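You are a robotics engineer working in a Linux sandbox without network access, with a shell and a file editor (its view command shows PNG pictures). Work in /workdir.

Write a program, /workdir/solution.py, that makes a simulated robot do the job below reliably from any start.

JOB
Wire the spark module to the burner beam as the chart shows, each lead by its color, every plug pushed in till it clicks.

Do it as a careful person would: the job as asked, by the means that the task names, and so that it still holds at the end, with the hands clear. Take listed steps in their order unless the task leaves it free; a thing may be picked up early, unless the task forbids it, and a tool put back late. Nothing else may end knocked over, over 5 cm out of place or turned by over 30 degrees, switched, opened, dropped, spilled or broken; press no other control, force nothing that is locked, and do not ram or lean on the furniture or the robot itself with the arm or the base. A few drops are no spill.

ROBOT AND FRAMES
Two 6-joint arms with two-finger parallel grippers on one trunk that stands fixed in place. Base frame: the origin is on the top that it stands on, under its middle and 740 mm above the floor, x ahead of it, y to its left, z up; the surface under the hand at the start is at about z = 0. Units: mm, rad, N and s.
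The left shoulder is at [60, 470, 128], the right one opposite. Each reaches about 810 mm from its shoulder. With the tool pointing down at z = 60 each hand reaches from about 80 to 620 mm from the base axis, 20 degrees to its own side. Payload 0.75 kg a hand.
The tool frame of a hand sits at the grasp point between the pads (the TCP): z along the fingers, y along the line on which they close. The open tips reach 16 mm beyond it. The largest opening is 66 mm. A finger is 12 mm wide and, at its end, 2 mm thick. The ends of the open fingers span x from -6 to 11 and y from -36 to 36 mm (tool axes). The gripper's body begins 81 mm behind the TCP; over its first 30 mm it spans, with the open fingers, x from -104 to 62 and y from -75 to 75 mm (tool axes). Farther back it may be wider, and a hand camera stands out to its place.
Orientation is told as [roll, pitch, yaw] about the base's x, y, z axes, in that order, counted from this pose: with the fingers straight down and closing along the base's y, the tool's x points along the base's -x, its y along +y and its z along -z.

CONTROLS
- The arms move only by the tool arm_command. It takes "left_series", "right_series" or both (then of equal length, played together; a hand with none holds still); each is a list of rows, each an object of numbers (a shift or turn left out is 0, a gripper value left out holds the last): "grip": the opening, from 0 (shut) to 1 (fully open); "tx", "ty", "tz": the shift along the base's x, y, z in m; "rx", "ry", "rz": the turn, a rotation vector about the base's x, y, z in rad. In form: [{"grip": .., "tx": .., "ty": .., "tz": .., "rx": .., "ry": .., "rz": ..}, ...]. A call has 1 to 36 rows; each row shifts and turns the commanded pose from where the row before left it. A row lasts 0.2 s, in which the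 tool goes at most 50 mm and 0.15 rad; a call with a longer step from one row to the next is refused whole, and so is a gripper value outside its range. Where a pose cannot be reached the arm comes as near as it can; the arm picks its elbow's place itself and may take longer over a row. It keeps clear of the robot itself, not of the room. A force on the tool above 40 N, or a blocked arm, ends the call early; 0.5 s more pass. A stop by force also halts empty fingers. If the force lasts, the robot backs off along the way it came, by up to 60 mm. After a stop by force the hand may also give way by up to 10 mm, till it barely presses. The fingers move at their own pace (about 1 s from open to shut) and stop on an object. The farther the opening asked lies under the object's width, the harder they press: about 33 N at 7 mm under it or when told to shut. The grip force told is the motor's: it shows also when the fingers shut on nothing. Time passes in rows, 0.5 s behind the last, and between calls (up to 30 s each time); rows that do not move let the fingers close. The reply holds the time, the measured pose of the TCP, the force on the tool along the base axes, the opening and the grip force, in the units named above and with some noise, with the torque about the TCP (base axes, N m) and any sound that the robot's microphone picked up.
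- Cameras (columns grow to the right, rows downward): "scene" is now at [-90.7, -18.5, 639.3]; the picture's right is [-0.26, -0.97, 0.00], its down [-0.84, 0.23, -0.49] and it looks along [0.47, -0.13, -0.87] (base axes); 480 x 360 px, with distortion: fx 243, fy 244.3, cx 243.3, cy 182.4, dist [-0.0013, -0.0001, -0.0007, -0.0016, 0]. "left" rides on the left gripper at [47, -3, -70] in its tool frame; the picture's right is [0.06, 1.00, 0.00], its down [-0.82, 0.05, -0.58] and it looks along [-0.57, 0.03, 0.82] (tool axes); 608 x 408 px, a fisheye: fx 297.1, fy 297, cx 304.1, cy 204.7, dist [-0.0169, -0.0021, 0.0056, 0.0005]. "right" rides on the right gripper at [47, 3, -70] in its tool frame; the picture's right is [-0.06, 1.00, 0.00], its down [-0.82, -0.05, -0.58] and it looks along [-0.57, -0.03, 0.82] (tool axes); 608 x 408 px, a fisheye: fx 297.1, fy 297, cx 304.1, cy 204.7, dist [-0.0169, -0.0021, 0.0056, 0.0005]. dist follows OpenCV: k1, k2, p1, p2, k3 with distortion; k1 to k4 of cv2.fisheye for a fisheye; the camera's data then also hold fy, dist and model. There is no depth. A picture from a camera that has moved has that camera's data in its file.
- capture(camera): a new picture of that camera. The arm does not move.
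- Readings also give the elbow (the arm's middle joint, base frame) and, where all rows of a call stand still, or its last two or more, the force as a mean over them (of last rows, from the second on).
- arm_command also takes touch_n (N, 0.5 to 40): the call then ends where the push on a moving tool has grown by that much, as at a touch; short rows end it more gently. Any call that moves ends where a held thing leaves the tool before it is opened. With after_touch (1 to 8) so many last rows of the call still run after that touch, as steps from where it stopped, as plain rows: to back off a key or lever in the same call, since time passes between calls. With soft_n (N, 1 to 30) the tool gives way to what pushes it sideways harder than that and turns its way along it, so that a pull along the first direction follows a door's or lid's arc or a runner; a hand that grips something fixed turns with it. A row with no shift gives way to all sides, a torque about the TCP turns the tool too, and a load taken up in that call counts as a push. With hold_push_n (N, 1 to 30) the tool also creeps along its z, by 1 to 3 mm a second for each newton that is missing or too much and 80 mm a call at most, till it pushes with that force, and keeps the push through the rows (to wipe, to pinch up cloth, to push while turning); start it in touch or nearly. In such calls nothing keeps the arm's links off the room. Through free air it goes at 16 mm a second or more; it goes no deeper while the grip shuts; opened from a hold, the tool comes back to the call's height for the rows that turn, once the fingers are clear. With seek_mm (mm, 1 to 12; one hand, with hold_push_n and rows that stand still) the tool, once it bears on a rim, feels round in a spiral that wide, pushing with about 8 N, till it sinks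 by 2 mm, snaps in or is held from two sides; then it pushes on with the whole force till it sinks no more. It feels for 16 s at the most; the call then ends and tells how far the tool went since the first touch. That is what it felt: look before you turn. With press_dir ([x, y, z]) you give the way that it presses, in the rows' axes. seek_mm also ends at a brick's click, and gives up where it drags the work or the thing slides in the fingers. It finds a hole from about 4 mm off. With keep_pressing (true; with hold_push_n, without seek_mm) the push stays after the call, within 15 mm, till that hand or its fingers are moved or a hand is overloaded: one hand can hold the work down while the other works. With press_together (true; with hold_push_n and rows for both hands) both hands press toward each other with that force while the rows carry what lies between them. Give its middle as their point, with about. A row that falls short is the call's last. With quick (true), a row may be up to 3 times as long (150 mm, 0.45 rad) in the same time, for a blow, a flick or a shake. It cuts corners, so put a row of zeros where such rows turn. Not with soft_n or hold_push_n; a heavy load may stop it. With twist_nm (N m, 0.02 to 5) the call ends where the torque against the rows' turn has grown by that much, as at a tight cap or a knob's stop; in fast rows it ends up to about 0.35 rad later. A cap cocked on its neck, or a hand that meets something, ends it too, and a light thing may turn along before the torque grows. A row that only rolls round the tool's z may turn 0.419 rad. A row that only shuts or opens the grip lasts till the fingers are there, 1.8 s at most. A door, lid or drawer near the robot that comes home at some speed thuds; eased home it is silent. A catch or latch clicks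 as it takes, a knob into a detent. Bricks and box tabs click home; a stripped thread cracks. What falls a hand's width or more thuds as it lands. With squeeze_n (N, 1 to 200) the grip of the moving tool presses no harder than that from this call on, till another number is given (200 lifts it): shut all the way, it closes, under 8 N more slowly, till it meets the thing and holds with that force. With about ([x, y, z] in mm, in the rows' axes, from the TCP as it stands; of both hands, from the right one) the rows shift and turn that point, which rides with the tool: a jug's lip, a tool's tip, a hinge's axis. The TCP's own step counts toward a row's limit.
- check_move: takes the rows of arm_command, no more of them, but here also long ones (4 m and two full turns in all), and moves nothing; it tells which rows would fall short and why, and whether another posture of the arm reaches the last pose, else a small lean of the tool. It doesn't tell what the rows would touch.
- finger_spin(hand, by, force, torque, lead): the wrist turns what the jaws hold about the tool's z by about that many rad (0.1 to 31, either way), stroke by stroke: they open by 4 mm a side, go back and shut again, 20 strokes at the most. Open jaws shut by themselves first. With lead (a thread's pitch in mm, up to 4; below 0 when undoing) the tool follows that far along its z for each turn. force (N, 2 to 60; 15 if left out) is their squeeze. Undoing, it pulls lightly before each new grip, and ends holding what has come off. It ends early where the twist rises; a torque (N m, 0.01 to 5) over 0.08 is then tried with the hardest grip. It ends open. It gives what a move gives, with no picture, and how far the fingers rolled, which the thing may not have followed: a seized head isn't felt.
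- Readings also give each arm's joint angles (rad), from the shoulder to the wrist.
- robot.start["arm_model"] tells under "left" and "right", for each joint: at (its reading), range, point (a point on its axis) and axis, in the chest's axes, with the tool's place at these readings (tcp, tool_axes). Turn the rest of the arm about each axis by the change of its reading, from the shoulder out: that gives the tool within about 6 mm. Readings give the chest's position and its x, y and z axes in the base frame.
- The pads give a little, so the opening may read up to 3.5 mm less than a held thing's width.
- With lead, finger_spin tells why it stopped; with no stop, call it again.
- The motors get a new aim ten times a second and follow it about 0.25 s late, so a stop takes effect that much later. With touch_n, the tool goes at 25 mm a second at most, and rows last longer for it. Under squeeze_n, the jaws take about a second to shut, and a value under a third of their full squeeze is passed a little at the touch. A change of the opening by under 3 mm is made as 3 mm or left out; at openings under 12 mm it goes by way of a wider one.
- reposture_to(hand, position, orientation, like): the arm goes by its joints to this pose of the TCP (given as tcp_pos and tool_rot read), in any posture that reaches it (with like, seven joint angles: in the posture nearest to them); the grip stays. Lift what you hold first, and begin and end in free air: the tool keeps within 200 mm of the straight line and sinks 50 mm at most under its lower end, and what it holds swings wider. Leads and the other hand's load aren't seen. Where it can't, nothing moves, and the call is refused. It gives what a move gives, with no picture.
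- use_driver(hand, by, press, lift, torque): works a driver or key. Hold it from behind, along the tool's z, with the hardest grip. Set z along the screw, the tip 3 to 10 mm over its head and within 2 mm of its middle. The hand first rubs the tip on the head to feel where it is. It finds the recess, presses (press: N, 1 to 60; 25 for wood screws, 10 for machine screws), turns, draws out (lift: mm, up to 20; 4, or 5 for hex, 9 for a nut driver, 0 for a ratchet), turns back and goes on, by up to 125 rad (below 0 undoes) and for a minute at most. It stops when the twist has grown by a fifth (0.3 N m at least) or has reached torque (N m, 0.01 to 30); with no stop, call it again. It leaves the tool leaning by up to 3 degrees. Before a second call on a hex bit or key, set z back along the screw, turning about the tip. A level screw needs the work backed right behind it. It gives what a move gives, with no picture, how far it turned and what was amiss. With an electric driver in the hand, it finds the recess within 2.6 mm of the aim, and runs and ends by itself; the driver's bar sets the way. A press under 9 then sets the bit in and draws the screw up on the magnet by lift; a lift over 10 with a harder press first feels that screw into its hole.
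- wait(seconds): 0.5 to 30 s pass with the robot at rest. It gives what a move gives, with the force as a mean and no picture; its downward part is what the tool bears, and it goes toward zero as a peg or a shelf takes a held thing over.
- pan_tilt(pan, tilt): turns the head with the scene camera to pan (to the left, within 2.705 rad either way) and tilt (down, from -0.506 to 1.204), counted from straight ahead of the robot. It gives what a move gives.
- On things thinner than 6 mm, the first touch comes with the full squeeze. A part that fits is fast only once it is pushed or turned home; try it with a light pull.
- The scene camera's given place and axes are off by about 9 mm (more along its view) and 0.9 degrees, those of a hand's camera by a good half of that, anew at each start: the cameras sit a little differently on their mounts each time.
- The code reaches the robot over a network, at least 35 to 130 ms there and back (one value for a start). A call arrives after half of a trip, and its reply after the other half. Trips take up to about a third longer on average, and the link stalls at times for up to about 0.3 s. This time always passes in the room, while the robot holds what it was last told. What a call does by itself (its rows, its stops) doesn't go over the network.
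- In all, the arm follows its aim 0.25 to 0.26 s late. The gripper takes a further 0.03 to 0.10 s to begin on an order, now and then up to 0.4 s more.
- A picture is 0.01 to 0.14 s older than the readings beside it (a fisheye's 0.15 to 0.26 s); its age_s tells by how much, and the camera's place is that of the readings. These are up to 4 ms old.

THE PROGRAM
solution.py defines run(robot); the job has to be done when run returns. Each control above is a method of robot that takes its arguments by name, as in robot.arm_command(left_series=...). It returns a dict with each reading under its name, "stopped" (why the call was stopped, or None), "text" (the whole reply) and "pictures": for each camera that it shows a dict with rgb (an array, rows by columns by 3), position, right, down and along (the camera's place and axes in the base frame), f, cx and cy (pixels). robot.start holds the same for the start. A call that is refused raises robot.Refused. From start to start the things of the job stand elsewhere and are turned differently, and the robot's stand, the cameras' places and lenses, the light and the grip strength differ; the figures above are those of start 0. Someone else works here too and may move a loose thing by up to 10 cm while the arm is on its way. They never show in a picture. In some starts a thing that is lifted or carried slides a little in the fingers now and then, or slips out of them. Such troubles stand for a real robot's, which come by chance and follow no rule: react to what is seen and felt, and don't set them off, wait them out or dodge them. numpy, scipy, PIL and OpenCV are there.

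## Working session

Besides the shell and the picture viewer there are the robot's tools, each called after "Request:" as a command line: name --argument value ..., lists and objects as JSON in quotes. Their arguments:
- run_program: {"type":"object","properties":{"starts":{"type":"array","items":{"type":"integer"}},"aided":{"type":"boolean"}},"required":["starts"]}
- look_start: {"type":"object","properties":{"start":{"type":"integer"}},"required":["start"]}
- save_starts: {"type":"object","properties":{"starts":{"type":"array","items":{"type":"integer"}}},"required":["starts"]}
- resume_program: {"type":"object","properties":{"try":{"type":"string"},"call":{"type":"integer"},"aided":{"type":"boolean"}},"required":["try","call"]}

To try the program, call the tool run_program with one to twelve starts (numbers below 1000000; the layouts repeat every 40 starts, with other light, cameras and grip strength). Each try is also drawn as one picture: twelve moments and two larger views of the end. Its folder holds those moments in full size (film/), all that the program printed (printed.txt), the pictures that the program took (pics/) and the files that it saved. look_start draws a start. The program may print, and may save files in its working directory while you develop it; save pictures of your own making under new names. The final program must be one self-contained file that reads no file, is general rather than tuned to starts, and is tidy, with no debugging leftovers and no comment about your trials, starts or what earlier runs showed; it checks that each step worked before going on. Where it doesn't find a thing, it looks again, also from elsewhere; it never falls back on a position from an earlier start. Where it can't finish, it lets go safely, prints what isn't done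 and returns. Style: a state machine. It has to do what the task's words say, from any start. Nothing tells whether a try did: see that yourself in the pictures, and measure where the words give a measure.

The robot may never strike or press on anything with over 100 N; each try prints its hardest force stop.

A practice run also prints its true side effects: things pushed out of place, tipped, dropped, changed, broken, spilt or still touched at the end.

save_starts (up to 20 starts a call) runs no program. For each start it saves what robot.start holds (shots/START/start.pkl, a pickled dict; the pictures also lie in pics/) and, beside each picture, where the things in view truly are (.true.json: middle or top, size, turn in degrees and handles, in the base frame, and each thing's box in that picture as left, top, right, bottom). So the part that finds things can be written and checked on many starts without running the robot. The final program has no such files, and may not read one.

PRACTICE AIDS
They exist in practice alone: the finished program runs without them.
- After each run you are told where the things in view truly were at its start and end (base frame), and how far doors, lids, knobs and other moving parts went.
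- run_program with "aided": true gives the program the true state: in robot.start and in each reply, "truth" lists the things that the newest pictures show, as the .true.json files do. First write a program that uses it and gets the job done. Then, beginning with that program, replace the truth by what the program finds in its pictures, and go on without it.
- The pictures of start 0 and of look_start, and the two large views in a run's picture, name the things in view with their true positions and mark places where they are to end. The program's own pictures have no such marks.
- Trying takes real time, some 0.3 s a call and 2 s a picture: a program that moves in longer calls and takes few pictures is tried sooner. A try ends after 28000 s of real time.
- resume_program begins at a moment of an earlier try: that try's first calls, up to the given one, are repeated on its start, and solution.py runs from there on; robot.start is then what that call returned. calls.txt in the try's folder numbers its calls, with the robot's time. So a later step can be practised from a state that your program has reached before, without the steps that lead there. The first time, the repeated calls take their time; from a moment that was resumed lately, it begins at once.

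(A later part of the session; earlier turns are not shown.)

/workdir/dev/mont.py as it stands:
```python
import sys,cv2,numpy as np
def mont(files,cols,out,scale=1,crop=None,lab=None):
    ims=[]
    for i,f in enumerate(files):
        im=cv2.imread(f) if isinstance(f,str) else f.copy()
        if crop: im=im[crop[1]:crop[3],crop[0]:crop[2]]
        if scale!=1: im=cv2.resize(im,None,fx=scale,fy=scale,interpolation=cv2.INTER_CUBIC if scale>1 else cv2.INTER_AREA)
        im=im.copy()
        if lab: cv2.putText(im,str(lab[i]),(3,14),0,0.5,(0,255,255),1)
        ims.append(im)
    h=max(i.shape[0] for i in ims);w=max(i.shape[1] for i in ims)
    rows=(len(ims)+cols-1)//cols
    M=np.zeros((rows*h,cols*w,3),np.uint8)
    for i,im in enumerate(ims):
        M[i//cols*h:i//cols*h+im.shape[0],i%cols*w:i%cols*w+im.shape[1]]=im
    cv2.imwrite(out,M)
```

```bash
cd /workdir; head -c 28000 src/p5_job.py
```

```text
# ---------------------------------------------------------------- the job

State = Enum('State', 'FIND_BEAM CALIBRATE READ_CHART CHOOSE LOCATE PLAN UNCOVER REACH GRASP LAY_DOWN '
                      'ALIGN PUSH RELEASE INSPECT RECOVER FINISH')
Grip = namedtuple('Grip', 'arm pitch flipped')
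End = namedtuple('End', 'plug socket other side')
Errand = namedtuple('Errand', 'grip plug target socket')

GRIP_ALONG, GRIP_DEPTH = 2.5, BARREL_RADIUS - 0.7
HELD_WIDTHS = (9.0, 14.0)
STANCES = [(pitch, False) for pitch in (0, 0.3, 0.4, 0.5, 0.6, 0.7)] + [(0, True), (0.3, True)]
SEARCH_SPOTS = [np.array([x, y, 0.0]) for x in (-70, -200, -320) for y in (-440, -220, 0, 220, 440)]
LYING_DOUBT = (4, 4, 2.5, 0.15, 0.08)
HELD_DOUBT = (1.5, 0.5, 0.4, 0.02, 0.06)
SEATED_DOUBT = (6, 0.6, 0.6, 0.02, 0.02)
PROBES = np.array([[0, 0, 0], [0, 0, 0], [0, 0, 1.3], [0, 0, -1.3], [0, 1.3, 0], [0, -1.3, 0], [0, 0, 2.5], [0, 0, -2.5]])
PUSH_FORCES = (11.0, 17.0, 23.0)
ERRANDS_PER_LEAD = 24
CABLE_GRASP = grasp_pose(0.2, 0, CABLE_RADIUS)


def grip_pose(grip, along=GRIP_ALONG):
    return grasp_pose(grip.pitch, along, GRIP_DEPTH, grip.flipped)


def cheapest(options, what):
    """The choice out of (cost, choice) pairs that costs least."""
    cost, choice = min(options, key=lambda option: option[0], default=(np.inf, None))
    if cost == np.inf:
        raise Trouble(f'there is no {what}')
    return choice


def raised(pose, height):
    return shifted(pose, height * UP)


def levelled(pose, most=0.0):
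    """The pose without roll, and with its rise held to the most that is given."""
    rise = np.clip(np.arcsin(pose[2, 0]), -most, most)
    return frame(pose[:3, 3], turn(UP * yaw_of(pose)) @ turn(-LEFT * rise))


class Job:
    """The state machine: each state is a method that does its step, checks it and names the next state."""

    def __init__(self, robot):
        self.robot = robot
        self.arms = [Arm(robot, side) for side in SIDES]
        self.arm = None
        self.chart = {}
        self.seated = set()
        self.sightings = {colour: [] for colour in COLOURS}
        self.attempts = Counter()
        self.colour = self.errand = self.plug = None
        self.held = self.first_hold = self.reference = None
        self.probe = self.fumbles = 0

    def run(self):
        state = State.FIND_BEAM
        while state:
            self.attempts[state] += 1
            try:
                state = getattr(self, state.name.lower())()
            except (Trouble, self.robot.Refused) as trouble:
                print(f'{state.name}: {trouble}')
                state = State.RECOVER

    # ------------------------------------------------------------ shared steps

    def park(self, arm):
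        arm.fly(arm.station(310, 390, 230))

    def use(self, arm):
        """Make this the working arm; the other one gets out of its way."""
        if self.arm not in (None, arm):
            self.park(self.arm)
        self.arm = arm

    def look_from(self, poses):
        """A view from the easiest of the hand poses, the earlier ones and the working arm preferred."""
        options = [(arm.effort([pose]) + 0.15 * rank + 0.35 * (arm is not self.arm), arm, pose)
                   for rank, pose in enumerate(poses) for arm in self.arms]
        cost, arm, pose = min(options, key=lambda option: option[0])
        if cost == np.inf:
            return None
        self.use(arm)
        arm.fly(pose, opening=FULL_OPENING)
        return arm.look(self.seated)

    def overlook(self, spot, height=180.0):
        """A view from above that shows the table round the spot."""
        def pose(pitch, aside):
            back = (height + 70) * np.tan(pitch + 0.3) - 47 * np.cos(pitch) - 70 * np.sin(pitch)
            return frame([min(spot[0] - back, -65), spot[1] + aside, height], hand_axes(pitch=pitch))

        return self.look_from([pose(pitch, aside) for pitch in (0, -0.3) for aside in (0, 70, -70)])

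    def open_sockets(self, colour):
        return [socket for socket in self.chart[colour] if socket not in self.seated]

    def holding(self):
        return self.held is not None and HELD_WIDTHS[0] < self.arm.opening < HELD_WIDTHS[1]

    def efforts(self, plug, grips):
        """For each grip that can hold a plug in this pose, how awkward that is."""
        costs = {}
        for grip in grips:
            pose = plug @ grip_pose(grip)
            cost = grip.arm.effort([pose, shifted(pose, [-25, 0, 50])], self.seated)
            if cost < np.inf:
                costs[grip] = cost ** 2 + abs(grip.pitch - 0.5) + 0.5 * grip.flipped
        return costs

    # ------------------------------------------------------------ getting to know the place

    def find_beam(self):
        place = find_button(View(self.robot.start['pictures']['scene']))
        for pan, tilt in ((0.0, 1.0), (0.4, 0.9), (-0.4, 0.9), (0.0, 0.6)):
            if place is None:
                for arm in self.arms:
                    self.park(arm)
                self.robot.pan_tilt(pan=pan, tilt=tilt)
                place = find_button(View(self.robot.capture(camera='scene')['pictures']['scene']))
        if place is None:
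            print('The spark module is nowhere to be seen.')
            return State.FINISH
        for arm in self.arms:
            arm.locator.place_work(place - BUTTON)
            self.park(arm)
        return State.CALIBRATE

    def calibrate(self):
        """Each hand learns how its camera sits and where the sockets are, and takes note of the plugs."""
        seen = {colour: [] for colour in COLOURS}
        for arm in self.arms:
            self.use(arm)
            self.find_mount(arm)
            good = 0
            for x, y, z, pitch in ((-170, 130, 190, 0.3), (-120, 200, 115, 0.45), (-130, 110, 115, 0.2),
                                   (-260, 130, 180, 0.0), (-220, 300, 180, 0.0), (-130, 300, 180, 0.0)):
                pose = frame([x, y * arm.sign, z], hand_axes(pitch=pitch))
                if arm.effort([pose]) < np.inf:
                    arm.fly(pose, opening=FULL_OPENING)
                    view = arm.look()
                    good += len(view.marks) >= 5
                    for colour in COLOURS if good and z > 150 else ():
                        seen[colour] = merged(seen[colour] + find_plugs(view, colour), 22)
            if not good:
                raise Trouble(f'the {arm.side} camera does not make out the sockets')
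        self.sightings = {colour: [pose for quality, pose in seen[colour][:2] if quality > 0.65] for colour in COLOURS}
        return State.READ_CHART

    def find_mount(self, arm):
        fits = []
        for x, out in ((230, 250), (230, 150), (280, 450)):
            arm.fly(arm.station(x, out, 120, -0.1), opening=FULL_OPENING)
            views, widths = [], []
            for opening in (FULL_OPENING, 28.0):
                arm.grip(opening)
                views.append(arm.picture())
                widths.append(arm.opening)
            fits.append(fit_mount(arm.side, views, widths))
            if fits[-1][1] > 0.75:
                break
        arm.locator.mount = max(fits, key=lambda fit: fit[1])[0]

    def read_chart(self):
        for x, z, pitch in ((-240, 185, 0.5), (-210, 165, 0.5), (-190, 210, 0.55), (-270, 160, 0.6), (-230, 230, 0.4)):
            view = self.look_from([frame([x, y, z], hand_axes(np.arctan2(-y, CHART_MIDDLE[0] - x), pitch))
                                   for y in (0, 50, -50)])
            self.chart = view and read_chart(view) or {}
            if self.chart:
                return State.CHOOSE
        raise Trouble('the chart cannot be read')

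    # ------------------------------------------------------------ choosing what to move

    def choose(self):
        """Leads that lie in the middle and span far come first, so that few cables cover loose plugs."""
        def rank(colour):
            span = abs(self.chart[colour][0].place[1] - self.chart[colour][1].place[1])
            aside = abs(np.mean([plug[1, 3] for plug in self.sightings[colour]] or [500]))
            return self.attempts[colour] // 8, colour != self.colour, aside - span

        waiting = [colour for colour in self.chart
                   if self.open_sockets(colour) and self.attempts[colour] < ERRANDS_PER_LEAD]
        if not waiting:
            return State.INSPECT
        colour = min(waiting, key=rank)
        if colour != self.colour:
            self.colour, self.fumbles = colour, 0
        self.attempts[self.colour] += 1
        return State.LOCATE

    def locate(self):
        wanted = len(self.open_sockets(self.colour))
        hints = self.sightings[self.colour]
        places = [plug[:3, 3] for plug in hints]
        middle = np.mean(places or [socket.place for socket in self.chart[self.colour]], 0)
        spots = [middle] + places * (len(places) > 1) + sorted(SEARCH_SPOTS, key=lambda spot: np.linalg.norm(spot - middle))
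        found = []
        for view in filter(None, map(self.overlook, spots)):
            found = merged(found + [(quality + 0.2 * any(distance(pose, hint) < 15 for hint in hints), pose)
                                    for quality, pose in find_plugs(view, self.colour)], 22)
            if sum(quality > 0.75 for quality, _ in found) >= wanted:
                break
        self.sightings[self.colour] = [pose for _, pose in found[:wanted]]
        if not found:
            self.attempts[self.colour] += 5
            raise Trouble(f'no loose {self.colour} plug is to be seen')
        return State.PLAN

    def ends(self):
        """The lead's loose ends with their sockets, so paired and ordered that its cable does not cross itself."""
        plugs = [levelled(plug) for plug in self.sightings[self.colour]]
        sockets = sorted(self.chart[self.colour], key=lambda socket: -socket.place[1])
        if len(plugs) == 1:
            socket = min(self.open_sockets(self.colour), key=lambda socket: distance(plugs[0], home(socket)))
            other = sockets[socket == sockets[0]]
            return [End(plugs[0], socket, home(other), np.sign(socket.place[1] - other.place[1]))]
        forward = plugs[0][:3, 0] + plugs[1][:3, 0] + 0.5 * AHEAD
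        left, right = sorted(plugs, key=lambda plug: -np.cross(forward, plug[:3, 3])[2])
        ends = [End(left, sockets[0], right, 1), End(right, sockets[1], left, -1)]
        return sorted(ends, key=lambda end: end.side * (end.other[1, 3] - end.socket.place[1]))

    def plan(self):
        """Plug the next end in if one arm can take it there; otherwise lay it where the other arm can."""
        ends = self.ends()
        end = ends[self.fumbles // 4 % len(ends)]
        grips = [Grip(arm, pitch, flipped) for arm in self.arms for pitch, flipped in STANCES]
        taking, putting = self.efforts(end.plug, grips), self.ways_in(end.socket, grips)
        self.plug = end.plug
        if not taking or self.fumbles % 4 == 2:
            return State.UNCOVER
        direct = [(taking[grip] + cost, Errand(grip, end.plug, target, end.socket))
                  for grip, (cost, target) in putting.items() if grip in taking]
        self.errand = cheapest(direct or self.relays(end, taking, putting), 'spot to hand the plug over')
        return State.REACH

    def ways_in(self, socket, grips):
        """For each grip that can push a plug into the socket, the effort and the plug's pose, rolled to suit."""
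        ways = {}
        for roll in (0, 0.25, -0.25):
            target = home(socket) @ frame(axes=turn(AHEAD * roll))
            for grip, cost in self.efforts(target, [grip for grip in grips if grip.pitch and not grip.flipped]).items():
                if cost + abs(roll) < ways.get(grip, (np.inf,))[0]:
                    ways[grip] = (cost + abs(roll), target)
        return ways

    def relays(self, end, taking, putting):
        """Errands that lay the plug on a free spot from where it can be plugged in, with their costs."""
        middle = self.arm.station(0, 0, 0)[1, 3]
        view = self.overlook(np.array([-200, middle + np.clip(end.plug[1, 3] - middle, -60, 60), 0]))
        if view is None:
            return []
        taken = view.colours.foreign(self.colour) | ~view.colours.table | (view.open == 0)
        bulk = carry(end.other, -150 * AHEAD)

        def awkwardness(spot):
            away = spot[:3, 3] - bulk
            return (8 * share_of(view, taken, spot, (-30, 25), (-20, 20), [2])
                    + 4 * share_of(view, taken, spot, (-60, 45), (-45, 45), [2])
                    + distance(spot, end.plug) / 300 + 0.3 * abs(yaw_of(spot))
                    + 0.4 * abs(wrap(yaw_of(spot) - np.arctan2(away[1], away[0])))
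                    + max(70 - end.side * (spot[1, 3] - end.other[1, 3]), 0) / 70)

        spots = [lying((x, middle + y), yaw) for x in range(-290, -60, 20) for y in range(-200, 201, 20)
                 for yaw in (0, 0.6, -0.6, 1.3, -1.3)]
        putters = sorted(putting, key=lambda grip: putting[grip][0])[:3]
        takers = sorted(taking, key=taking.get)[:3]
        options = []
        for cost, spot in sorted(((awkwardness(spot), spot) for spot in spots), key=lambda option: option[0]):
            if distance(spot, end.other) < LEAD_REACH and len(options) < 60:
                onward = self.efforts(spot, putters)
                laying = onward and self.efforts(spot, takers)
                options += [(cost + 1.5 * min(onward.values()) + taking[grip] + effort, Errand(grip, end.plug, spot, None))
                            for grip, effort in laying.items()]
        return options

    # ------------------------------------------------------------ picking up and laying down

    def uncover(self):
        """Draw a plug out by its own cable from under whatever keeps the fingers off it."""
        self.fumbles += 1
        view = self.overlook(carry(self.plug, -40 * AHEAD), 130.0)
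        plug = view and refit_plug(view, self.colour, self.plug, LYING_DOUBT, (9, 9))
        if plug is None:
            raise Trouble(f'the {self.colour} plug is not to be made out')
        foreign = view.colours.foreign(self.colour)
        taken = foreign | ~view.colours.table | (view.open == 0)
        holds = [(arm.effort([spot @ CABLE_GRASP], self.seated) + step / 15 + 0.2 * (arm is not self.arm)
                  + 20 * share_of(view, foreign, spot, (-10, 10), (-15, 15), [0]), (arm, spot))
                 for step, spot in enumerate(trace_cable(view, self.colour, plug)) if spot is not None and step
                 for arm in self.arms]
        arm, spot = cheapest(holds, f'hold on the {self.colour} cable')
        pose = spot @ CABLE_GRASP
        shifts = [-length * heading(yaw_of(plug) + aside) for length in (50, 75, 100) for aside in np.linspace(-1.2, 1.2, 7)]
        shift = cheapest([(arm.effort([shifted(pose, shift)], self.seated) + np.linalg.norm(shift) / 300
                           + 10 * share_of(view, taken, shifted(plug, shift), (-25, 25), (-22, 22), [-4]), shift)
                          for shift in shifts], f'room for the {self.colour} plug')
        self.use(arm)
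        arm.fly(raised(pose, 40), opening=24.0)
        arm.move(pose, pace=12)
        arm.grip(0)
        if not 0.8 < arm.opening < 6:
            raise Trouble(f'the fingers have missed the {self.colour} cable')
        drawn = shifted(pose, 6 * UP - 35 * plug[:3, 0])
        arm.move(drawn, raised(shifted(pose, 0.8 * shift), 25), raised(shifted(pose, shift), 3), pace=12)
        arm.grip(24.0)
        arm.move(raised(arm.pose, 60))
        self.note_move(plug, shifted(plug, shift))
        return State.CHOOSE

    def note_move(self, old, new=None):
        kept = [plug for plug in self.sightings[self.colour] if distance(plug, old) > 25]
        self.sightings[self.colour] = kept + [new] * (new is not None)

    def reach(self):
        """Bring the open fingers down round the plug, looking again at each step."""
        grip, plug = self.errand.grip, self.errand.plug
        arm = grip.arm
        self.fumbles += 1
        self.use(arm)
        arm.fly(raised(plug @ grip_pose(grip), 55), opening=44.0)
        view = arm.look(self.seated)
        near = [pose for _, pose in find_plugs(view, self.colour)
                if distance(pose, plug) < 25 and abs(wrap(yaw_of(pose) - yaw_of(plug))) < 0.5]
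        self.plug = near[0] if near else refit_plug(view, self.colour, plug, LYING_DOUBT, (9, 9))
        if self.plug is None:
            raise Trouble(f'the {self.colour} plug is no longer where it was')
        places = self.finger_places(view)
        if not places:
            return State.UNCOVER
        along, opening = places[(self.fumbles - 1) % 2 % len(places)]
        grasp = grip_pose(grip, along)
        for height in (17, 0, 6, 0, 6, 0):
            arm.move(raised(levelled(self.plug, 0.25) @ grasp, height), pace=12, opening=opening)
            plug = refit_plug(arm.look(self.seated), self.colour, self.plug, LYING_DOUBT, (6, 6))
            if plug is None:
                raise Trouble(f'the {self.colour} plug is not to be made out between the fingers')
            self.plug = plug
            miss = difference(grasp, inv(levelled(plug, 0.25)) @ arm.pose)[0]
            if not height and -4 < miss[0] < 2 and abs(miss[1]) < opening / 2 - 7.5 and miss[2] < 2.5:
                return State.GRASP
        raise Trouble(f'the fingers do not get down round the {self.colour} plug')

    def finger_places(self, view):
        """Where along the barrel no cable lies over it, the least crowded first, each with an opening."""
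        plug = levelled(self.plug, 0.25)
        clutter = view.colours.any & ~plug_patch(view, self.plug, 1.5)
        places = []
        for along in (GRIP_ALONG, -1.5, -5.5):
            pads = along - 6, along + 8
            if share_of(view, view.colours.foreign(self.colour), plug, pads, (-4, 4), [5]) < 0.15:
                cost, opening = min((sum(share_of(view, clutter, plug, pads, (7 * side, (opening / 2 + 4) * side), [-4, 2])
                                         for side in (1, -1)) + (27 - opening) / 150, opening) for opening in (27.0, 21.0))
                places.append((cost + (GRIP_ALONG - along) / 80, along, opening))
        return [place[1:] for place in sorted(places)]

    def grasp(self):
        arm = self.arm
        between = inv(arm.pose) @ self.plug
        forward = unit(between[:3, 0] * [1, 0, 1])
        across = LEFT * np.sign(between[1, 1])
        self.held = frame(between[:3, 3] * [1, 0, 1], np.c_[forward, across, np.cross(forward, across)])
        self.first_hold = self.reference = self.held
        self.probe = 0
        if arm.force[2] > 13:
            arm.move(raised(arm.pose, 0.3))
        arm.grip(0)
        if not self.holding():
            self.held = None
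            raise Trouble(f'the fingers have not closed on the {self.colour} plug alone')
        self.fumbles = 0
        self.note_move(self.plug)
        return State.ALIGN if self.errand.socket else State.LAY_DOWN

    def check_hold(self):
        """Look where the plug sits in the fingers by now."""
        arm = self.arm
        if not self.holding():
            raise Trouble(f'the {self.colour} plug has slipped out of the fingers')
        view = arm.look(self.seated, self.held)
        plug = refit_plug(view, self.colour, arm.pose @ self.reference, HELD_DOUBT, (9, 0), (0, -0.2, 0.2))
        if plug is None:
            raise Trouble(f'the {self.colour} plug is not to be made out in the fingers')
        self.held = inv(arm.pose) @ plug
        shift, rotation = difference(self.reference, self.held)
        if np.linalg.norm(shift) > 1.5 or np.linalg.norm(rotation) > 0.08:
            self.reference = self.held
        return view

    def set_down(self, spot):
        arm = self.arm
        pose = spot @ inv(self.held)
        self.sightings[self.colour].append(spot)
        arm.fly(raised(pose, 45))
        arm.move(raised(pose, 1.5), pace=12)
        arm.grip(24.0)
        self.held = None
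        arm.move(raised(pose, 50), pace=15)

    def lay_down(self):
        self.set_down(self.errand.target)
        return State.CHOOSE

    # ------------------------------------------------------------ plugging in

    def pin_offset(self):
        """Where the pin's tip is, counted from the mouth of its socket."""
        return carry(self.arm.pose @ self.held, PIN_TIP) - self.errand.socket.place

    def pin_at(self, depth):
        """The hand's pose that puts the pin's tip so deep into the socket, or before it if negative."""
        return shifted(self.errand.target, (depth - PIN_LENGTH) * AHEAD + PROBES[self.probe]) @ inv(self.held)

    def align(self):
        """Bring the pin up to its hole; the last stretch always runs forward, so that friction acts alike."""
        arm = self.arm
        if not self.probe:
            arm.fly(raised(self.pin_at(-40), 6))
            self.check_hold()
        guided = self.probe
        for depth in (-14, -4, -4, -14, -4, -4)[bool(self.probe):]:
            shift, rotation = difference(self.first_hold, self.held)
            if np.linalg.norm(shift) > 7 or np.linalg.norm(rotation) > 0.25:
                raise Trouble(f'the {self.colour} plug has shifted too far in the fingers')
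            run_up = [self.pin_at(depth - 7)] * int(self.pin_offset()[0] > depth - 4)
            arm.move(*run_up, self.pin_at(depth), pace=8)
            guided = self.check_hold().marks or guided
            if guided and depth > -5 and np.linalg.norm((self.pin_offset() - PROBES[self.probe])[1:]) < 1.6:
                return State.PUSH
        raise Trouble(f'the {self.colour} plug does not line up with its socket')

    def push(self):
        """Push in short steps; push harder only once the pin has gone into the hole."""
        arm = self.arm
        forces, depth, eye = list(PUSH_FORCES), -1.0, (arm.pose @ arm.locator.mount)[:3, 3]
        for step in range(14):
            arm.move(self.pin_at(depth + 2), pace=3, push=forces[0])
            if arm.clicked:
                return State.RELEASE
            before, depth = depth, self.pin_offset()[0]
            if step and depth < before + (0.7 if depth < 7 else 1.5):
                if depth < 7 or len(forces) < len(PUSH_FORCES):
                    self.check_hold()
                    depth = self.pin_offset()[0]
                forces.pop(0)
                if depth < 4.5 or not forces:
                    break
        if depth > PIN_LENGTH - 2:
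            return State.RELEASE
        if depth < 4.5:
            sight = unit(carry(arm.pose @ self.held, PIN_TIP) - eye)
            shift = -0.6 * np.clip(depth - 0.5, -3, 3) * sight / sight[0]
            self.held = self.reference = shifted(self.held, arm.pose[:3, :3].T @ shift)
        arm.move(shifted(arm.pose, -(max(depth, 0) + 9) * AHEAD), pace=6)
        self.probe += 1
        if self.probe == len(PROBES):
            raise Trouble(f'the {self.colour} plug does not go in')
        self.check_hold()
        return State.ALIGN

    def release(self):
        arm, socket = self.arm, self.errand.socket
        arm.move(arm.pose)
        arm.grip(23.0)
        self.held = None
        arm.move(shifted(arm.pose, [-4, 0, 22]), shifted(arm.pose, [-15, 0, 45]), pace=12)
        arm.grip(50.0)
        self.seated.add(socket)
        if not self.is_home(arm.look(self.seated), socket, self.colour):
            self.seated.remove(socket)
            raise Trouble(f'the {self.colour} plug is not home in {socket.part} socket {socket.label}')
        return State.CHOOSE

    def is_home(self, view, socket, colour):
        plug = refit_plug(view, colour, home(socket), SEATED_DOUBT, (12, 1.5))
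        return plug is not None and plug[0, 3] > home(socket)[0, 3] - 1.5

    # ------------------------------------------------------------ ending and setbacks

    def inspect(self):
        """Look once more at every plug, since later work may have pulled on it."""
        colours = {socket: colour for colour, sockets in self.chart.items() for socket in sockets}
        loose = []
        for socket in sorted(self.seated, key=lambda socket: self.arm.sign * -socket.place[1]):
            view = self.look_from([shifted(home(socket) @ grasp_pose(pitch, -20, GRIP_DEPTH), 50 * UP) for pitch in (0.4, 0.6)])
            if view and not self.is_home(view, socket, colours[socket]):
                loose.append(socket)
        self.seated.difference_update(loose)
        return State.CHOOSE if loose and self.attempts[State.INSPECT] < 4 else State.FINISH

    def recover(self):
        """Lay down what the hand holds, open it and rise; then take the job up again."""
        if self.attempts[State.RECOVER] > (60 if self.chart else 3):
            return State.FINISH
        self.let_go()
        return State.CHOOSE if self.chart else State.FIND_BEAM

    def let_go(self):
        arm = self.arm
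        if arm is None:
            return
        if self.held is not None:
            plug = arm.pose @ self.held
            spot = lying((min(plug[0, 3], -130), plug[1, 3]), yaw_of(plug))
            if self.holding():
                arm.move(shifted(arm.pose, -max(plug[0, 3] + 50, 0) * AHEAD), pace=8)
                self.set_down(spot)
                return
            self.sightings[self.colour].append(spot)
            self.held = None
        arm.grip(max(arm.opening, 24.0))
        arm.move(raised(arm.pose, max(80 - arm.pose[2, 3], 0)), pace=15)

    def finish(self):
        if self.attempts[State.FINISH] < 4:
            self.let_go()
            for arm in self.arms:
                self.park(arm)
        undone = [f'{colour} to {socket.part} socket {socket.label}'
                  for colour in self.chart for socket in self.open_sockets(colour)]
        if not self.chart:
            print('Not done: no lead is wired, as the chart has not been read.')
        elif undone:
            print('Not done: ' + ', '.join(undone) + '.')
        else:
            print('All leads are plugged in as the chart shows.')


def run(robot):
    Job(robot).run()
```

```bash
cd /workdir; tail -c +28001 src/p5_job.py; cat dev/debug.py dev/brief.sh dev/build.sh
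```

```text
# ================================================================ development wrapper
import pickle as _pk, time as _tm, traceback as _tb
np.set_printoptions(precision=1, suppress=True, linewidth=220)
_LOG = []; _SNAP = {}; _G = {'n': 0, 'pic': 0, 'truth': None, 'job': None, 't0': _tm.time(), 'sim': 0}
_OUT = open('trace.txt', 'w')
def _p(*a):
    print(*a, file=_OUT, flush=True)
class _Robot:
    def __init__(s, r): s.r = r; s.start = r.start; s.Refused = r.Refused
    def __getattr__(s, k):
        f = getattr(s.r, k)
        def g(**kw):
            rep = f(**kw); _G['n'] += 1; _G['rep'] = rep
            _G['sim'] = rep.get('time_s', _G['sim'])
            if rep.get('pictures'):
                _G['pic'] += 1; _G['truth'] = rep.get('truth')
                _G['raw'] = {c: {a: b for a, b in p.items() if a != 'rgb'} for c, p in rep['pictures'].items()}
            if rep.get('heard'): _p('     HEARD', rep['heard'])
            if rep.get('stopped'): _p('     STOPPED', rep['stopped'])
            return rep
        return g
def _pose(T): return f"{T[:3,3]} y{np.degrees(yaw_of(T)):.1f} r{np.degrees(np.arcsin(T[2,0])):.1f}"
def _truth(colour):
    return ' '.join(f"T{t['centre']} y{t['yaw']+90:.0f} r{t['tilt']-90:.0f}" for t in (_G['truth'] or []) if t['name'] == colour + ' plug')
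def _wrap(owner, name, after):
    f = getattr(owner, name) if not isinstance(owner, dict) else owner[name]
    def g(*a, **k):
        r = f(*a, **k); after(r, *a, **k); return r
    if isinstance(owner, dict): owner[name] = g
    else: setattr(owner, name, g)
def _moved(r, arm, *goals, **k):
    s, w = difference(goals[-1], arm.pose)
    _p(f"   #{_G['n']} {arm.side[0]} mv {goals[-1][:3,3]} err {s} rot {np.degrees(w)} F {arm.force} w {arm.opening} {k.get('push') or ''} st {arm.strain(arm.angles):.2f}")
_MOV = []
_move0 = Arm.move
def _move(arm, *goals, **k):
    d = dict(side=arm.side, start=arm.angles, lag=arm.lag.copy(), way0=arm.way.copy(), aim0=arm.aim, path=arm.route(goals, k.get('pace', 42.0)), k=k, state=_G.get('state'), work=arm.locator.parts()[1], w=arm.opening)
    _move0(arm, *goals, **k)
    d.update(n=_G['n'], end=arm.angles, way=arm.way.copy(), aim=arm.aim, force=arm.force, torque=_G['rep'][arm.side + '_wrist_torque']); _MOV.append(d); _moved(None, arm, *goals, **k)
Arm.move = _move
_wrap(Arm, 'grip', lambda r, arm, o: _p(f"   #{_G['n']} grip {o} -> {arm.opening} sq {arm.squeeze}"))
_look0 = Arm.look
def _look(arm, seated=(), held=None):
    b = arm.pose; t = _tm.process_time(); pre = (arm.locator.state.copy(), arm.locator.cover.copy()); v = _look0(arm, seated, held)
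    _p(f"   #{_G['n']} pic{_G['pic']} {arm.side[0]} marks {len(v.marks)} jump {difference(b, arm.pose)[0]} cpu {_tm.process_time()-t:.1f}")
    _LOG.append(dict(n=_G['n'], pic=_G['pic'], side=arm.side, raw=_G['raw'][arm.side], pose=v.pose, mount=v.mount, opening=v.opening, marks=v.marks, seated=[tuple(s) for s in seated],
                     held=held, truth=_G['truth'], angles=arm.angles, pre=pre, work=arm.locator.parts()[1], fits=[], state=_G.get('state'), colour=_G['job'].colour))
    return v
Arm.look = _look
def _refit(r, view, colour, expected, *a):
    _LOG[-1]['fits'].append((colour, expected, r, a))
    _p('     refit', colour, 'NONE' if r is None else _pose(r) + f" d {(inv(expected) @ r)[:3,3]}", _truth(colour))
_wrap(globals(), 'refit_plug', _refit)
def _found(r, view, colour):
    for q, T in r: _LOG[-1]['fits'].append((colour, None, T, q))
    if _G.get('state') != 'calibrate': _p('     found', colour, [f"{q:.2f} " + _pose(T) for q, T in r], _truth(colour))
_wrap(globals(), 'find_plugs', _found)
_wrap(globals(), 'fit_mount', lambda r, *a: _p('     mount', r[0][:3, 3], '%.2f' % r[1]))
_wrap(globals(), 'read_chart', lambda r, v: _p('     chart', r and {c: (a.label, b.label) for c, (a, b) in r.items()}))
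_wrap(Job, 'check_hold', lambda r, j: _p('     pin', j.pin_offset() if j.errand.socket else '', 'held', j.held[:3, 3], 'vs first', *[x * k for x, k in zip(difference(j.first_hold, j.held), (1, 57.3))]))
def _state(name):
    f = getattr(Job, name)
    def g(job):
        _G['state'] = name
        _p(f"{name.upper()} {job.colour} #{_G['n']} sim {_G['sim']:.0f} real {_tm.time()-_G['t0']:.0f}")
        if name in ('choose', 'uncover', 'inspect'):
            _SNAP[_G['n'], name] = _pk.dumps(dict(n=_G['n'], arms=[{k: v for k, v in vars(a).items() if k not in ('robot', 'locator', 'chain')} | {'loc': {k: v for k, v in vars(a.locator).items() if k != 'chain'}} for a in job.arms],
                          arm=job.arm.side, chart={c: [tuple(s) for s in p] for c, p in job.chart.items()}, seated=[tuple(s) for s in job.seated], sightings=job.sightings, colour=job.colour, plug=job.plug, state=name))
        try: r = f(job)
        except Trouble as e: _p('  TROUBLE', e); raise
        if name == 'plan' and r == State.REACH:
            e = job.errand; _p('   errand', e.grip.arm.side, e.grip.pitch, e.grip.flipped, _pose(e.plug), '->', e.socket and e.socket[:2], _pose(e.target), 'roll %.2f' % e.target[2, 1])
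        if name == 'calibrate':
            for c, s in job.sightings.items(): _p('   ', c, [_pose(T) for T in s])
            for a in job.arms: _p('   ', a.side, np.degrees(a.locator.state[:6]), a.locator.state[6:9], np.degrees(a.locator.state[9]))
        return r
    setattr(Job, name, g)
for _s in State: _state(_s.name.lower())
_LIMIT = None
def run(robot):
    job = _G['job'] = Job(_Robot(robot))
    try: job.run()
    except Exception: _tb.print_exc(); _p(_tb.format_exc())
    finally:
        _pk.dump(_LOG, open('log.pkl', 'wb')); _pk.dump(_SNAP, open('snaps.pkl', 'wb')); _pk.dump((_MOV, {k: v for k, v in robot.start.items() if k != 'pictures'}), open('moves.pkl', 'wb'))
        print('calls', _G['n'], 'pics', _G['pic'], 'sim', _G['sim'], 'real %.0f' % (_tm.time() - _G['t0']), {getattr(k, 'name', k): v for k, v in job.attempts.items()})
#!/bin/bash
# brief.sh RUN: errands and troubles
d=$(ls -d /workdir/runs/$(printf %03d $1)_*); awk '/pic[0-9]+/{match($0,/pic[0-9]+/);p=substr($0,RSTART,RLENGTH)} /^CHOOSE|^INSPECT/{c=$3} /errand/{print c, p, $0} /TROUBLE|STOPPED|^UNCOVER|Traceback|Error/{print "      ", p, substr($0,1,110)} /HEARD/{print "      ",p,$0}' $d/trace.txt | sed 's/  */ /g; s/ r0.0//g' | cut -c1-170
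#!/bin/bash
# build.sh [extra dev files]: the library goes to dev/lib.py, the program to solution.py
cd /workdir; cat src/p?_*.py > dev/lib.py
if [ $# -gt 0 ]; then if [ "$1" = final ]; then cp dev/lib.py solution.py; else cat dev/lib.py "$@" > solution.py; fi; fi
```

```bash
cd /workdir; dev/build.sh dev/debug.py; python3 -c "import solution" ; rm -f trace.txt
```

```text
(no output)
```

Request:
run_program --starts '[0,1,2]' --aided true

```text
start 0: the program ran to its end; ended at 1328 s after 846 calls; force stops 0; side effects: none; picture: runs/013_start0/film.png
truly, at the start (base frame, mm): red lead middle [256.0, -71.0, 3.0]; red plug middle [377.0, -47.0, 7.0], turned -97.0 degrees; red plug middle [367.0, -126.0, 7.0], turned -97.0 degrees; yellow lead middle [127.0, -283.0, 3.0]; yellow plug middle [239.0, -232.0, 7.0], turned -84.0 degrees; yellow plug middle [248.0, -311.0, 7.0], turned -84.0 degrees; blue lead middle [269.0, 55.0, 3.0]; blue plug middle [384.0, 100.0, 7.0], turned -88.0 degrees; blue plug middle [387.0, 19.0, 7.0], turned -88.0 degrees; white lead middle [295.0, -246.0, 3.0]; white plug middle [425.0, -228.0, 6.0], turned -114.0 degrees; white plug middle [393.0, -300.0, 7.0], turned -114.0 degrees; green lead middle [199.0, 203.0, 3.0]; green plug middle [322.0, 213.0, 7.0], turned -104.0 degrees; green plug middle [303.0, 136.0, 7.0], turned -104.0 degrees
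truly, at the end (base frame, mm): red lead middle [338.0, 43.0, 15.0]; red plug middle [459.0, 145.0, 32.0], turned -90.0 degrees; red plug middle [427.0, -66.0, 32.0], turned -90.0 degrees; yellow lead middle [346.0, -25.0, 18.0]; yellow plug middle [459.0, 65.0, 32.0], turned -90.0 degrees; yellow plug middle [427.0, -32.0, 32.0], turned -89.0 degrees; blue lead middle [332.0, -211.0, 13.0]; blue plug middle [426.0, -134.0, 32.0], turned -90.0 degrees; blue plug middle [459.0, -285.0, 32.0], turned -90.0 degrees; white lead middle [354.0, -212.0, 19.0]; white plug middle [427.0, -100.0, 32.0], turned -90.0 degrees; white plug middle [459.0, -355.0, 32.0], turned -91.0 degrees; green lead middle [329.0, -212.0, 17.0]; green plug middle [427.0, -168.0, 32.0], turned -91.0 degrees; green plug middle [458.0, -220.0, 32.0], turned -90.0 degrees
ALIGN: the white plug is not to be made out in the fingers
ALIGN: the white plug is not to be made out in the fingers
ALIGN: the white plug is not to be made out in the fingers
ALIGN: the white plug is not to be made out in the fingers
ALIGN: the white plug is not to be made out in the fingers
ALIGN: the white plug is not to be made out in the fingers
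ALIGN: the white plug is not to be made out in the fingers
REACH: the white plug is not to be made out between the fingers
REACH: the white plug is not to be made out between the fingers
REACH: the white plug is not to be made out between the fingers
REACH: the white plug is not to be made out between the fingers
REACH: the white plug is not to be made out between the fingers
REACH: the white plug is not to be made out between the fingers
REACH: the white plug is not to be made out between the fingers
REACH: the white plug is not to be made out between the fingers
All leads are plugged in as the chart shows.
calls 846 pics 284 sim 1328.2 real 1530 {'FIND_BEAM': 1, 'CALIBRATE': 1, 'READ_CHART': 1, 'CHOOSE': 48, 'red': 2, 'LOCATE': 47, 'PLAN': 47, 'REACH': 44, 'GRASP': 36, 'ALIGN': 17, 'PUSH': 10, 'RELEASE': 10, 'white': 20, 'RECOVER': 15, 'blue': 2, 'yellow': 2, 'green': 21, 'LAY_DOWN': 19, 'UNCOVER': 3, 'INSPECT': 1, 'FINISH': 1}

start 1: the program ran to its end; ended at 82 s after 51 calls; force stops 0; side effects: none; picture: runs/013_start1/film.png
truly, at the start (base frame, mm): red lead middle [211.0, -62.0, 3.0]; red plug middle [333.0, -47.0, 7.0], turned -102.0 degrees; red plug middle [317.0, -125.0, 7.0], turned -102.0 degrees; yellow lead middle [261.0, -300.0, 4.0]; yellow plug middle [373.0, -247.0, 6.0], turned -84.0 degrees; yellow plug middle [382.0, -327.0, 6.0], turned -84.0 degrees; blue lead middle [227.0, 54.0, 4.0]; blue plug middle [343.0, 73.0, 6.0], turned -98.0 degrees; blue plug middle [343.0, 26.0, 7.0], turned -87.0 degrees; white lead middle [247.0, -253.0, 3.0]; white plug middle [359.0, -201.0, 7.0], turned -84.0 degrees; white plug middle [368.0, -281.0, 7.0], turned -84.0 degrees; green lead middle [297.0, 70.0, 3.0];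 green plug middle [405.0, 127.0, 7.0], turned -84.0 degrees; green plug middle [421.0, 48.0, 7.0], turned -81.0 degrees
truly, at the end (base frame, mm): red lead middle [211.0, -62.0, 3.0]; red plug middle [333.0, -47.0, 7.0], turned -102.0 degrees; red plug middle [317.0, -125.0, 7.0], turned -102.0 degrees; yellow lead middle [261.0, -300.0, 4.0]; yellow plug middle [373.0, -247.0, 6.0], turned -84.0 degrees; yellow plug middle [382.0, -327.0, 6.0], turned -84.0 degrees; blue lead middle [227.0, 54.0, 4.0]; blue plug middle [343.0, 73.0, 6.0], turned -98.0 degrees; blue plug middle [343.0, 26.0, 7.0], turned -87.0 degrees; white lead middle [247.0, -253.0, 3.0]; white plug middle [359.0, -201.0, 7.0], turned -84.0 degrees; white plug middle [368.0, -281.0, 7.0], turned -84.0 degrees; green lead middle [297.0, 70.0, 3.0]; green plug middle [405.0, 127.0, 7.0], turned -84.0 degrees; green plug middle [421.0, 48.0, 7.0], turned -81.0 degrees
READ_CHART: the chart cannot be read
RECOVER: 1.0015151515151515 is not a number from 0 to 1
RECOVER: 1.0015151515151515 is not a number from 0 to 1
RECOVER: 1.0015151515151515 is not a number from 0 to 1
FINISH: 1.0015151515151515 is not a number from 0 to 1
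FINISH: 1.0015151515151515 is not a number from 0 to 1
FINISH: 1.0015151515151515 is not a number from 0 to 1
Not done: no lead is wired, as the chart has not been read.
calls 45 pics 20 sim 80.3 real 99 {'FIND_BEAM': 1, 'CALIBRATE': 1, 'READ_CHART': 1, 'RECOVER': 7, 'FINISH': 4}

start 2: the program ran to its end; ended at 231 s after 144 calls; force stops 0; side effects: none; picture: runs/013_start2/film.png
truly, at the start (base frame, mm): red lead middle [274.0, -12.0, 4.0]; red plug middle [397.0, -12.0, 7.0], turned -108.0 degrees; red plug middle [372.0, -88.0, 7.0], turned -109.0 degrees; yellow lead middle [223.0, -262.0, 3.0]; yellow plug middle [352.0, -272.0, 7.0], turned -118.0 degrees; yellow plug middle [308.0, -342.0, 7.0], turned -105.0 degrees; blue lead middle [334.0, 52.0, 3.0]; blue plug middle [430.0, 129.0, 7.0], turned -70.0 degrees; blue plug middle [457.0, 54.0, 7.0], turned -70.0 degrees; white lead middle [252.0, -219.0, 4.0]; white plug middle [343.0, -136.0, 6.0], turned -68.0 degrees; white plug middle [375.0, -210.0, 6.0], turned -67.0 degrees; green lead middle [207.0, 141.0, 3.0]; green plug middle [322.0, 187.0, 7.0], turned -87.0 degrees; green plug middle [326.0, 107.0, 7.0], turned -87.0 degrees
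truly, at the end (base frame, mm): red lead middle [274.0, -12.0, 4.0]; red plug middle [397.0, -12.0, 7.0], turned -108.0 degrees; red plug middle [372.0, -88.0, 7.0], turned -109.0 degrees; yellow lead middle [223.0, -262.0, 3.0]; yellow plug middle [352.0, -272.0, 7.0], turned -118.0 degrees; yellow plug middle [308.0, -342.0, 7.0], turned -105.0 degrees; blue lead middle [334.0, 52.0, 3.0]; blue plug middle [430.0, 129.0, 7.0], turned -70.0 degrees; blue plug middle [457.0, 54.0, 7.0], turned -70.0 degrees; white lead middle [252.0, -219.0, 4.0]; white plug middle [343.0, -136.0, 6.0], turned -68.0 degrees; white plug middle [375.0, -210.0, 6.0], turned -67.0 degrees; green lead middle [207.0, 141.0, 3.0]; green plug middle [322.0, 187.0, 7.0], turned -87.0 degrees; green plug middle [326.0, 107.0, 7.0], turned -87.0 degrees
READ_CHART: the chart cannot be read
READ_CHART: the chart cannot be read
CALIBRATE: the left camera does not make out the sockets
CALIBRATE: the left camera does not make out the sockets
Not done: no lead is wired, as the chart has not been read.
calls 144 pics 58 sim 231.1 real 242 {'FIND_BEAM': 4, 'CALIBRATE': 4, 'READ_CHART': 2, 'RECOVER': 4, 'FINISH': 1}
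```

```bash
cd /workdir; ls runs/013_start0 runs/013_start0/pics | head -30; sed -i 's|^d=\$(ls -d /workdir/runs/\$(printf %03d \$1)_\*);|d=$(ls -d /workdir/runs/$(printf %03d ${1%%_*})_start${1##*_});|' dev/brief.sh; dev/brief.sh 13_0; cat dev/see.py dev/replay.py
```

```text
runs/013_start0:
calls.txt
film
film.png
log.pkl
moves.pkl
pics
printed.txt
snaps.pkl
solution.py
trace.txt

runs/013_start0/pics:
000_left.json
000_left.png
000_right.json
000_right.png
000_scene.json
000_scene.png
006_left.json
006_left.png
008_left.json
008_left.png
011_left.json
011_left.png
014_left.json
014_left.png
016_left.json
016_left.png
019_left.json
#39 pic18 errand left 0.5 False [-62.1 53.4 6.1] y-6.0 -> ('beam', '1') [ 19.2 245. 32. ] y0.0 roll 0.00
 pic24 HEARD snap
#64 pic26 errand right 0.5 False [-70. -21.8 5.9] y-55.8 -> ('module', 'B') [-12.8 34. 32. ] y0.0 roll 0.00
 pic32 HEARD snap
#90 pic34 errand right 0.5 False [ -13.6 -126.9 6. ] y-22.2 -> ('module', 'C') [-12.8 0. 32. ] y0.0 roll 0.00
 pic41 HEARD snap
#116 pic43 errand right 0.5 False [ -43.8 -198.8 6.5] y-35.4 -> ('beam', '4') [ 19.2 -255. 32. ] y0.0 roll -0.25
 pic48 TROUBLE the white plug is not to be made out in the fingers
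#134 pic49 errand right 0.3 False [-127.3 -260. 7.8] y-14.0 -> ('beam', '4') [ 19.2 -255. 32. ] y0.0 roll 0.00
 pic54 TROUBLE the white plug is not to be made out in the fingers
#152 pic55 errand right 0.4 False [-128.5 -257.4 7.3] y-19.6 -> ('beam', '4') [ 19.2 -255. 32. ] y0.0 roll 0.00
 pic59 TROUBLE the white plug is not to be made out in the fingers
#168 pic60 errand right 0.4 False [-126.9 -257.7 6.9] y-15.9 -> ('beam', '4') [ 19.2 -255. 32. ] y0.0 roll 0.00
 pic65 TROUBLE the white plug is not to be made out in the fingers
#186 pic66 errand right 0.4 False [-126.3 -258.2 5.4] y-17.1 -> ('beam', '4') [ 19.2 -255. 32. ] y0.0 roll 0.00
 pic71 TROUBLE the white plug is not to be made out in the fingers
#204 pic72 errand right 0.4 False [-127.3 -258.9 6.2] y-17.9 -> ('beam', '4') [ 19.2 -255. 32. ] y0.0 roll 0.00
 pic76 TROUBLE the white plug is not to be made out in the fingers
#220 pic77 errand right 0.4 False [-125.4 -257.4 6.5] y-18.2 -> ('beam', '4') [ 19.2 -255. 32. ] y0.0 roll 0.00
 pic82 TROUBLE the white plug is not to be made out in the fingers
#238 pic83 errand right 0.5 False [-52.2 119.4 6.4] y-1.2 -> ('beam', '3') [ 19.2 -185. 32. ] y0.0 roll 0.00
 pic89 HEARD snap
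#265 pic91 errand right 0.5 False [-54.2 158.3 11.9] y67.2 -> ('module', 'D') [-12.8 -34. 32. ] y0.0 roll 0.00
 pic97 HEARD snap
#292 pic99 errand right 0.5 False [-151.7 -165.1 6.9] y-33.5 -> ('beam', '2') [ 19.2 165. 32. ] y0.0 roll 0.25
 pic106 HEARD snap
#319 pic108 errand right 0.5 False [-167.9 -159.1 6.5] y-90.4 -> ('module', 'A') [-12.8 68. 32. ] y0.0 roll 0.00
 pic114 HEARD snap
#343 pic117 errand left 0.5 False [-137.6 236.3 6.2] y-13.9 -> None [-210. 182.5 6.5] y0.0 roll 0.00
#359 pic122 errand left 0.5 False [-207.2 182.9 4.4] y-24.6 -> None [-210. 183.4 6.5] y0.0 roll 0.00
#374 pic127 errand left 0.5 False [-206.6 182.9 6.5] y-24.9 -> None [-210. 182.7 6.5] y0.0 roll 0.00
#389 pic132 errand left 0.5 False [-205.8 181.5 6.6] y-27.1 -> None [-210. 182.3 6.5] y0.0 roll 0.00
#404 pic137 errand left 0.5 False [-205.8 182.5 3.8] y-24.4 -> None [-210. 182.1 6.5] y0.0 roll 0.00
#419 pic142 errand left 0.5 False [-206.3 183.1 7.4] y-24.8 -> None [-210. 182. 6.5] y0.0 roll 0.00
#434 pic147 errand left 0.5 False [-206.2 183.1 6.1] y-24.7 -> None [-210. 181.9 6.5] y0.0 roll 0.00
#449 pic152 errand left 0.5 False [-206.2 179.5 6.1] y-25.8 -> None [-210. 181.8 6.5] y0.0 roll 0.00
#464 pic157 errand left 0.5 False [-209.4 182.2 7.1] y-23.4 -> None [-210. 181.9 6.5] y0.0 roll 0.00
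#479 pic162 errand left 0.5 False [-207.5 181.2 5.3] y-25.4 -> None [-210. 181.9 6.5] y0.0 roll 0.00
#494 pic167 errand left 0.5 False [-206.6 181.5 7.4] y-26.4 -> None [-210. 181.9 6.5] y0.0 roll 0.00
#509 pic172 errand left 0.5 False [-207.3 181.7 7.9] y-24.5 -> None [-210. 181.9 6.5] y0.0 roll 0.00
#524 pic177 errand left 0.5 False [-206.2 181.7 7.8] y-26.4 -> None [-210. 181.8 6.5] y0.0 roll 0.00
#539 pic182 errand left 0.5 False [-206.5 181.7 6.3] y-24.8 -> None [-210. 181.9 6.5] y0.0 roll 0.00
#554 pic187 errand left 0.5 False [-206.9 182.2 7. ] y-25.2 -> None [-210. 181.8 6.5] y0.0 roll 0.00
#569 pic192 errand left 0.5 False [-207.2 182.8 7.3] y-25.9 -> None [-210. 181.8 6.5] y0.0 roll 0.00
#584 pic196 errand right 0.5 False [-161. -145.1 4.2] y-79.7 -> ('beam', '4') [ 19.2 -255. 32. ] y0.0 roll -0.25
 pic199 TROUBLE the white plug is not to be made out between the fingers
#595 pic200 errand right 0.5 False [-160.8 -145.2 5.6] y-76.3 -> ('beam', '4') [ 19.2 -255. 32. ] y0.0 roll -0.25
 pic203 TROUBLE the white plug is not to be made out between the fingers
 pic204 UNCOVER white #607 sim 950 real 1139
#615 pic206 errand right 0.5 False [-184.3 -105. 7.2] y-69.5 -> ('beam', '4') [ 19.2 -255. 32. ] y0.0 roll -0.25
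 pic209 TROUBLE the white plug is not to be made out between the fingers
#625 pic210 errand right 0.5 False [-183.8 -105.1 6. ] y-69.9 -> ('beam', '4') [ 19.2 -255. 32. ] y0.0 roll -0.25
 pic213 TROUBLE the white plug is not to be made out between the fingers
#635 pic214 errand right 0.5 False [-184. -105.1 6.6] y-69.3 -> ('beam', '4') [ 19.2 -255. 32. ] y0.0 roll -0.25
 pic217 TROUBLE the white plug is not to be made out between the fingers
 pic218 UNCOVER white #647 sim 1016 real 1201
#655 pic220 errand right 0.3 False [-234. -101.8 10.4] y-86.3 -> ('beam', '4') [ 19.2 -255. 32. ] y0.0 roll 0.00
 pic223 TROUBLE the white plug is not to be made out between the fingers
#665 pic224 errand right 0.3 False [-233.2 -101.4 7.7] y-85.2 -> ('beam', '4') [ 19.2 -255. 32. ] y0.0 roll 0.00
 pic227 TROUBLE the white plug is not to be made out between the fingers
#675 pic228 errand right 0.4 False [-233. -101.5 7.2] y-84.7 -> ('beam', '4') [ 19.2 -255. 32. ] y0.0 roll 0.00
 pic231 TROUBLE the white plug is not to be made out between the fingers
 pic232 UNCOVER white #687 sim 1081 real 1254
#695 pic234 errand right 0.5 False [-169.4 -33.2 7.5] y-65.8 -> ('beam', '4') [ 19.2 -255. 32. ] y0.0 roll -0.25
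 pic240 HEARD snap
#720 pic243 errand left 0.5 False [-206.9 180.1 6.7] y-25.7 -> None [-210. 181.7 6.5] y0.0 roll 0.00
#736 pic248 errand left 0.5 False [-206.8 180.6 5.3] y-23.8 -> None [-210. 181.7 6.5] y0.0 roll 0.00
#751 pic253 errand left 0.5 False [-206.7 179.3 6.2] y-26.4 -> None [-210. 161.7 6.5] y0.0 roll 0.00
#766 pic257 errand right 0.4 False [-206.1 163.8 6.4] y-28.2 -> ('beam', 'GND') [ 19.2 -120. 32. ] y0.0 roll 0.00
 pic265 HEARD snap
#795 pic267 errand right 0.5 False [-143.9 201.4 6. ] y92.2 -> ('module', 'GND') [-12.8 -68. 32. ] y0.0 roll 0.00
 pic273 HEARD snap
"""see.py RUN pics(comma or a-b) [cols] [scale] [crop]: the pictures of a run with the fits drawn in"""
from lib import *
import sys,pickle,glob
from mont import mont
np.set_printoptions(precision=1,suppress=True,linewidth=200)
def folder(run): return sorted(glob.glob(f'/workdir/runs/{int(run):03d}_*'))[0]
def load(run):
    r=folder(run);L={d['pic']:d for d in pickle.load(open(r+'/log.pkl','rb'))}
    files=sorted((f for f in glob.glob(r+'/pics/*.png') if '/000_' not in f),key=lambda f:int(f.split('/')[-1].split('_')[0]))
    for k,d in L.items(): d['file']=files[k-1] if k<=len(files) else None
    return L
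def view(d):
    v=View(dict(d['raw'],rgb=cv2.imread(d['file'])[...,::-1]));v.pose,v.mount,v.opening,v.marks=d['pose'],d['mount'],d['opening'],d['marks']
    hide_fingers(v,v.opening+3.2*(d['held'] is not None));v.seated=[home(Socket(*s)) for s in d['seated']];return v
def draw(d,sc=1,fits=None,v=None):
    v=v or view(d);im=cv2.resize(v.rgb[...,::-1].astype(np.uint8),None,fx=sc,fy=sc,interpolation=cv2.INTER_CUBIC)
    def P(p): return tuple(np.round((np.asarray(p)+.5)*sc-.5).astype(int))
    for p in v.marks.values(): cv2.circle(im,P(p),2,(0,255,0),-1)
    for c,e,r,a in (d['fits'] if fits is None else fits):
        T=r if r is not None else e;px,_,sh=plug_contour(v,T)
        for p,s in zip(px,sh): cv2.circle(im,P(p),1,((255,255,0) if r is not None else (255,0,255)) if s else (90,90,90),-1)
    return im
if __name__=='__main__':
    L=load(sys.argv[1]);ks=[]
    for p in sys.argv[2].split(','): ks+=list(range(int(p.split('-')[0]),int(p.split('-')[-1])+1))
    ks=[k for k in ks if k in L]
    cols=int(sys.argv[3]) if len(sys.argv)>3 else 3;sc=float(sys.argv[4]) if len(sys.argv)>4 else 0.85
    crop=[int(int(x)*sc) for x in sys.argv[5].split(',')] if len(sys.argv)>5 else None
    mont([draw(L[k],sc) for k in ks],cols,'/workdir/v/a.png',crop=crop,lab=[f"{k} {L[k]['state']}" for k in ks])
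"""replay.py RUN a-b: redo the logged fits with the present library"""
from see import *
L=load(sys.argv[1]);ks=[]
for p in sys.argv[2].split(','): ks+=list(range(int(p.split('-')[0]),int(p.split('-')[-1])+1))
def ps(T): return 'NONE' if T is None else f"{T[:3,3]} y{np.degrees(yaw_of(T)):.1f} r{np.degrees(np.arcsin(T[2,0])):.1f}"
ims=[]
for k in ks:
    if k not in L: continue
    d=L[k];v=view(d);F=[];show=len(sys.argv)>3
    tr=' '.join(f"T{t['centre']} y{t['yaw']+90:.0f} r{t['tilt']-90:.0f}" for t in (d['truth'] or []) if t['name']==f"{d['colour']} plug")
    for c,e,r,a in d['fits']:
        if e is None: continue
        n=refit_plug(v,c,e,*a);F.append((c,e,n,a))
        if show or (n is None) or (r is None) or distance(n,r)>0.7 or np.abs(n[:3,0]-r[:3,0]).max()>.04: print(k,d['state'],c,'old',ps(r),'new',ps(n),tr);show=True
    if d['state'] in('locate',) or any(e is None for c,e,r,a in d['fits']) and d['colour']:
        f=find_plugs(v,d['colour']);old=[(a,r) for c,e,r,a in d['fits'] if e is None];F+=[(d['colour'],None,T,q) for q,T in f]
        if show or len(f)!=len(old) or any(abs(q-o[0])>.15 for (q,T),o in zip(f,old)): print(k,d['state'],'old',[f'{q:.2f} '+ps(T) for q,T in old],'new',[f'{q:.2f} '+ps(T) for q,T in f],tr);show=True
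    if show: ims.append((k,draw(d,0.87,F,v)[:226]))
if ims: mont([i for k,i in ims[:18]],3,'../v/a.png',lab=[k for k,i in ims])
```

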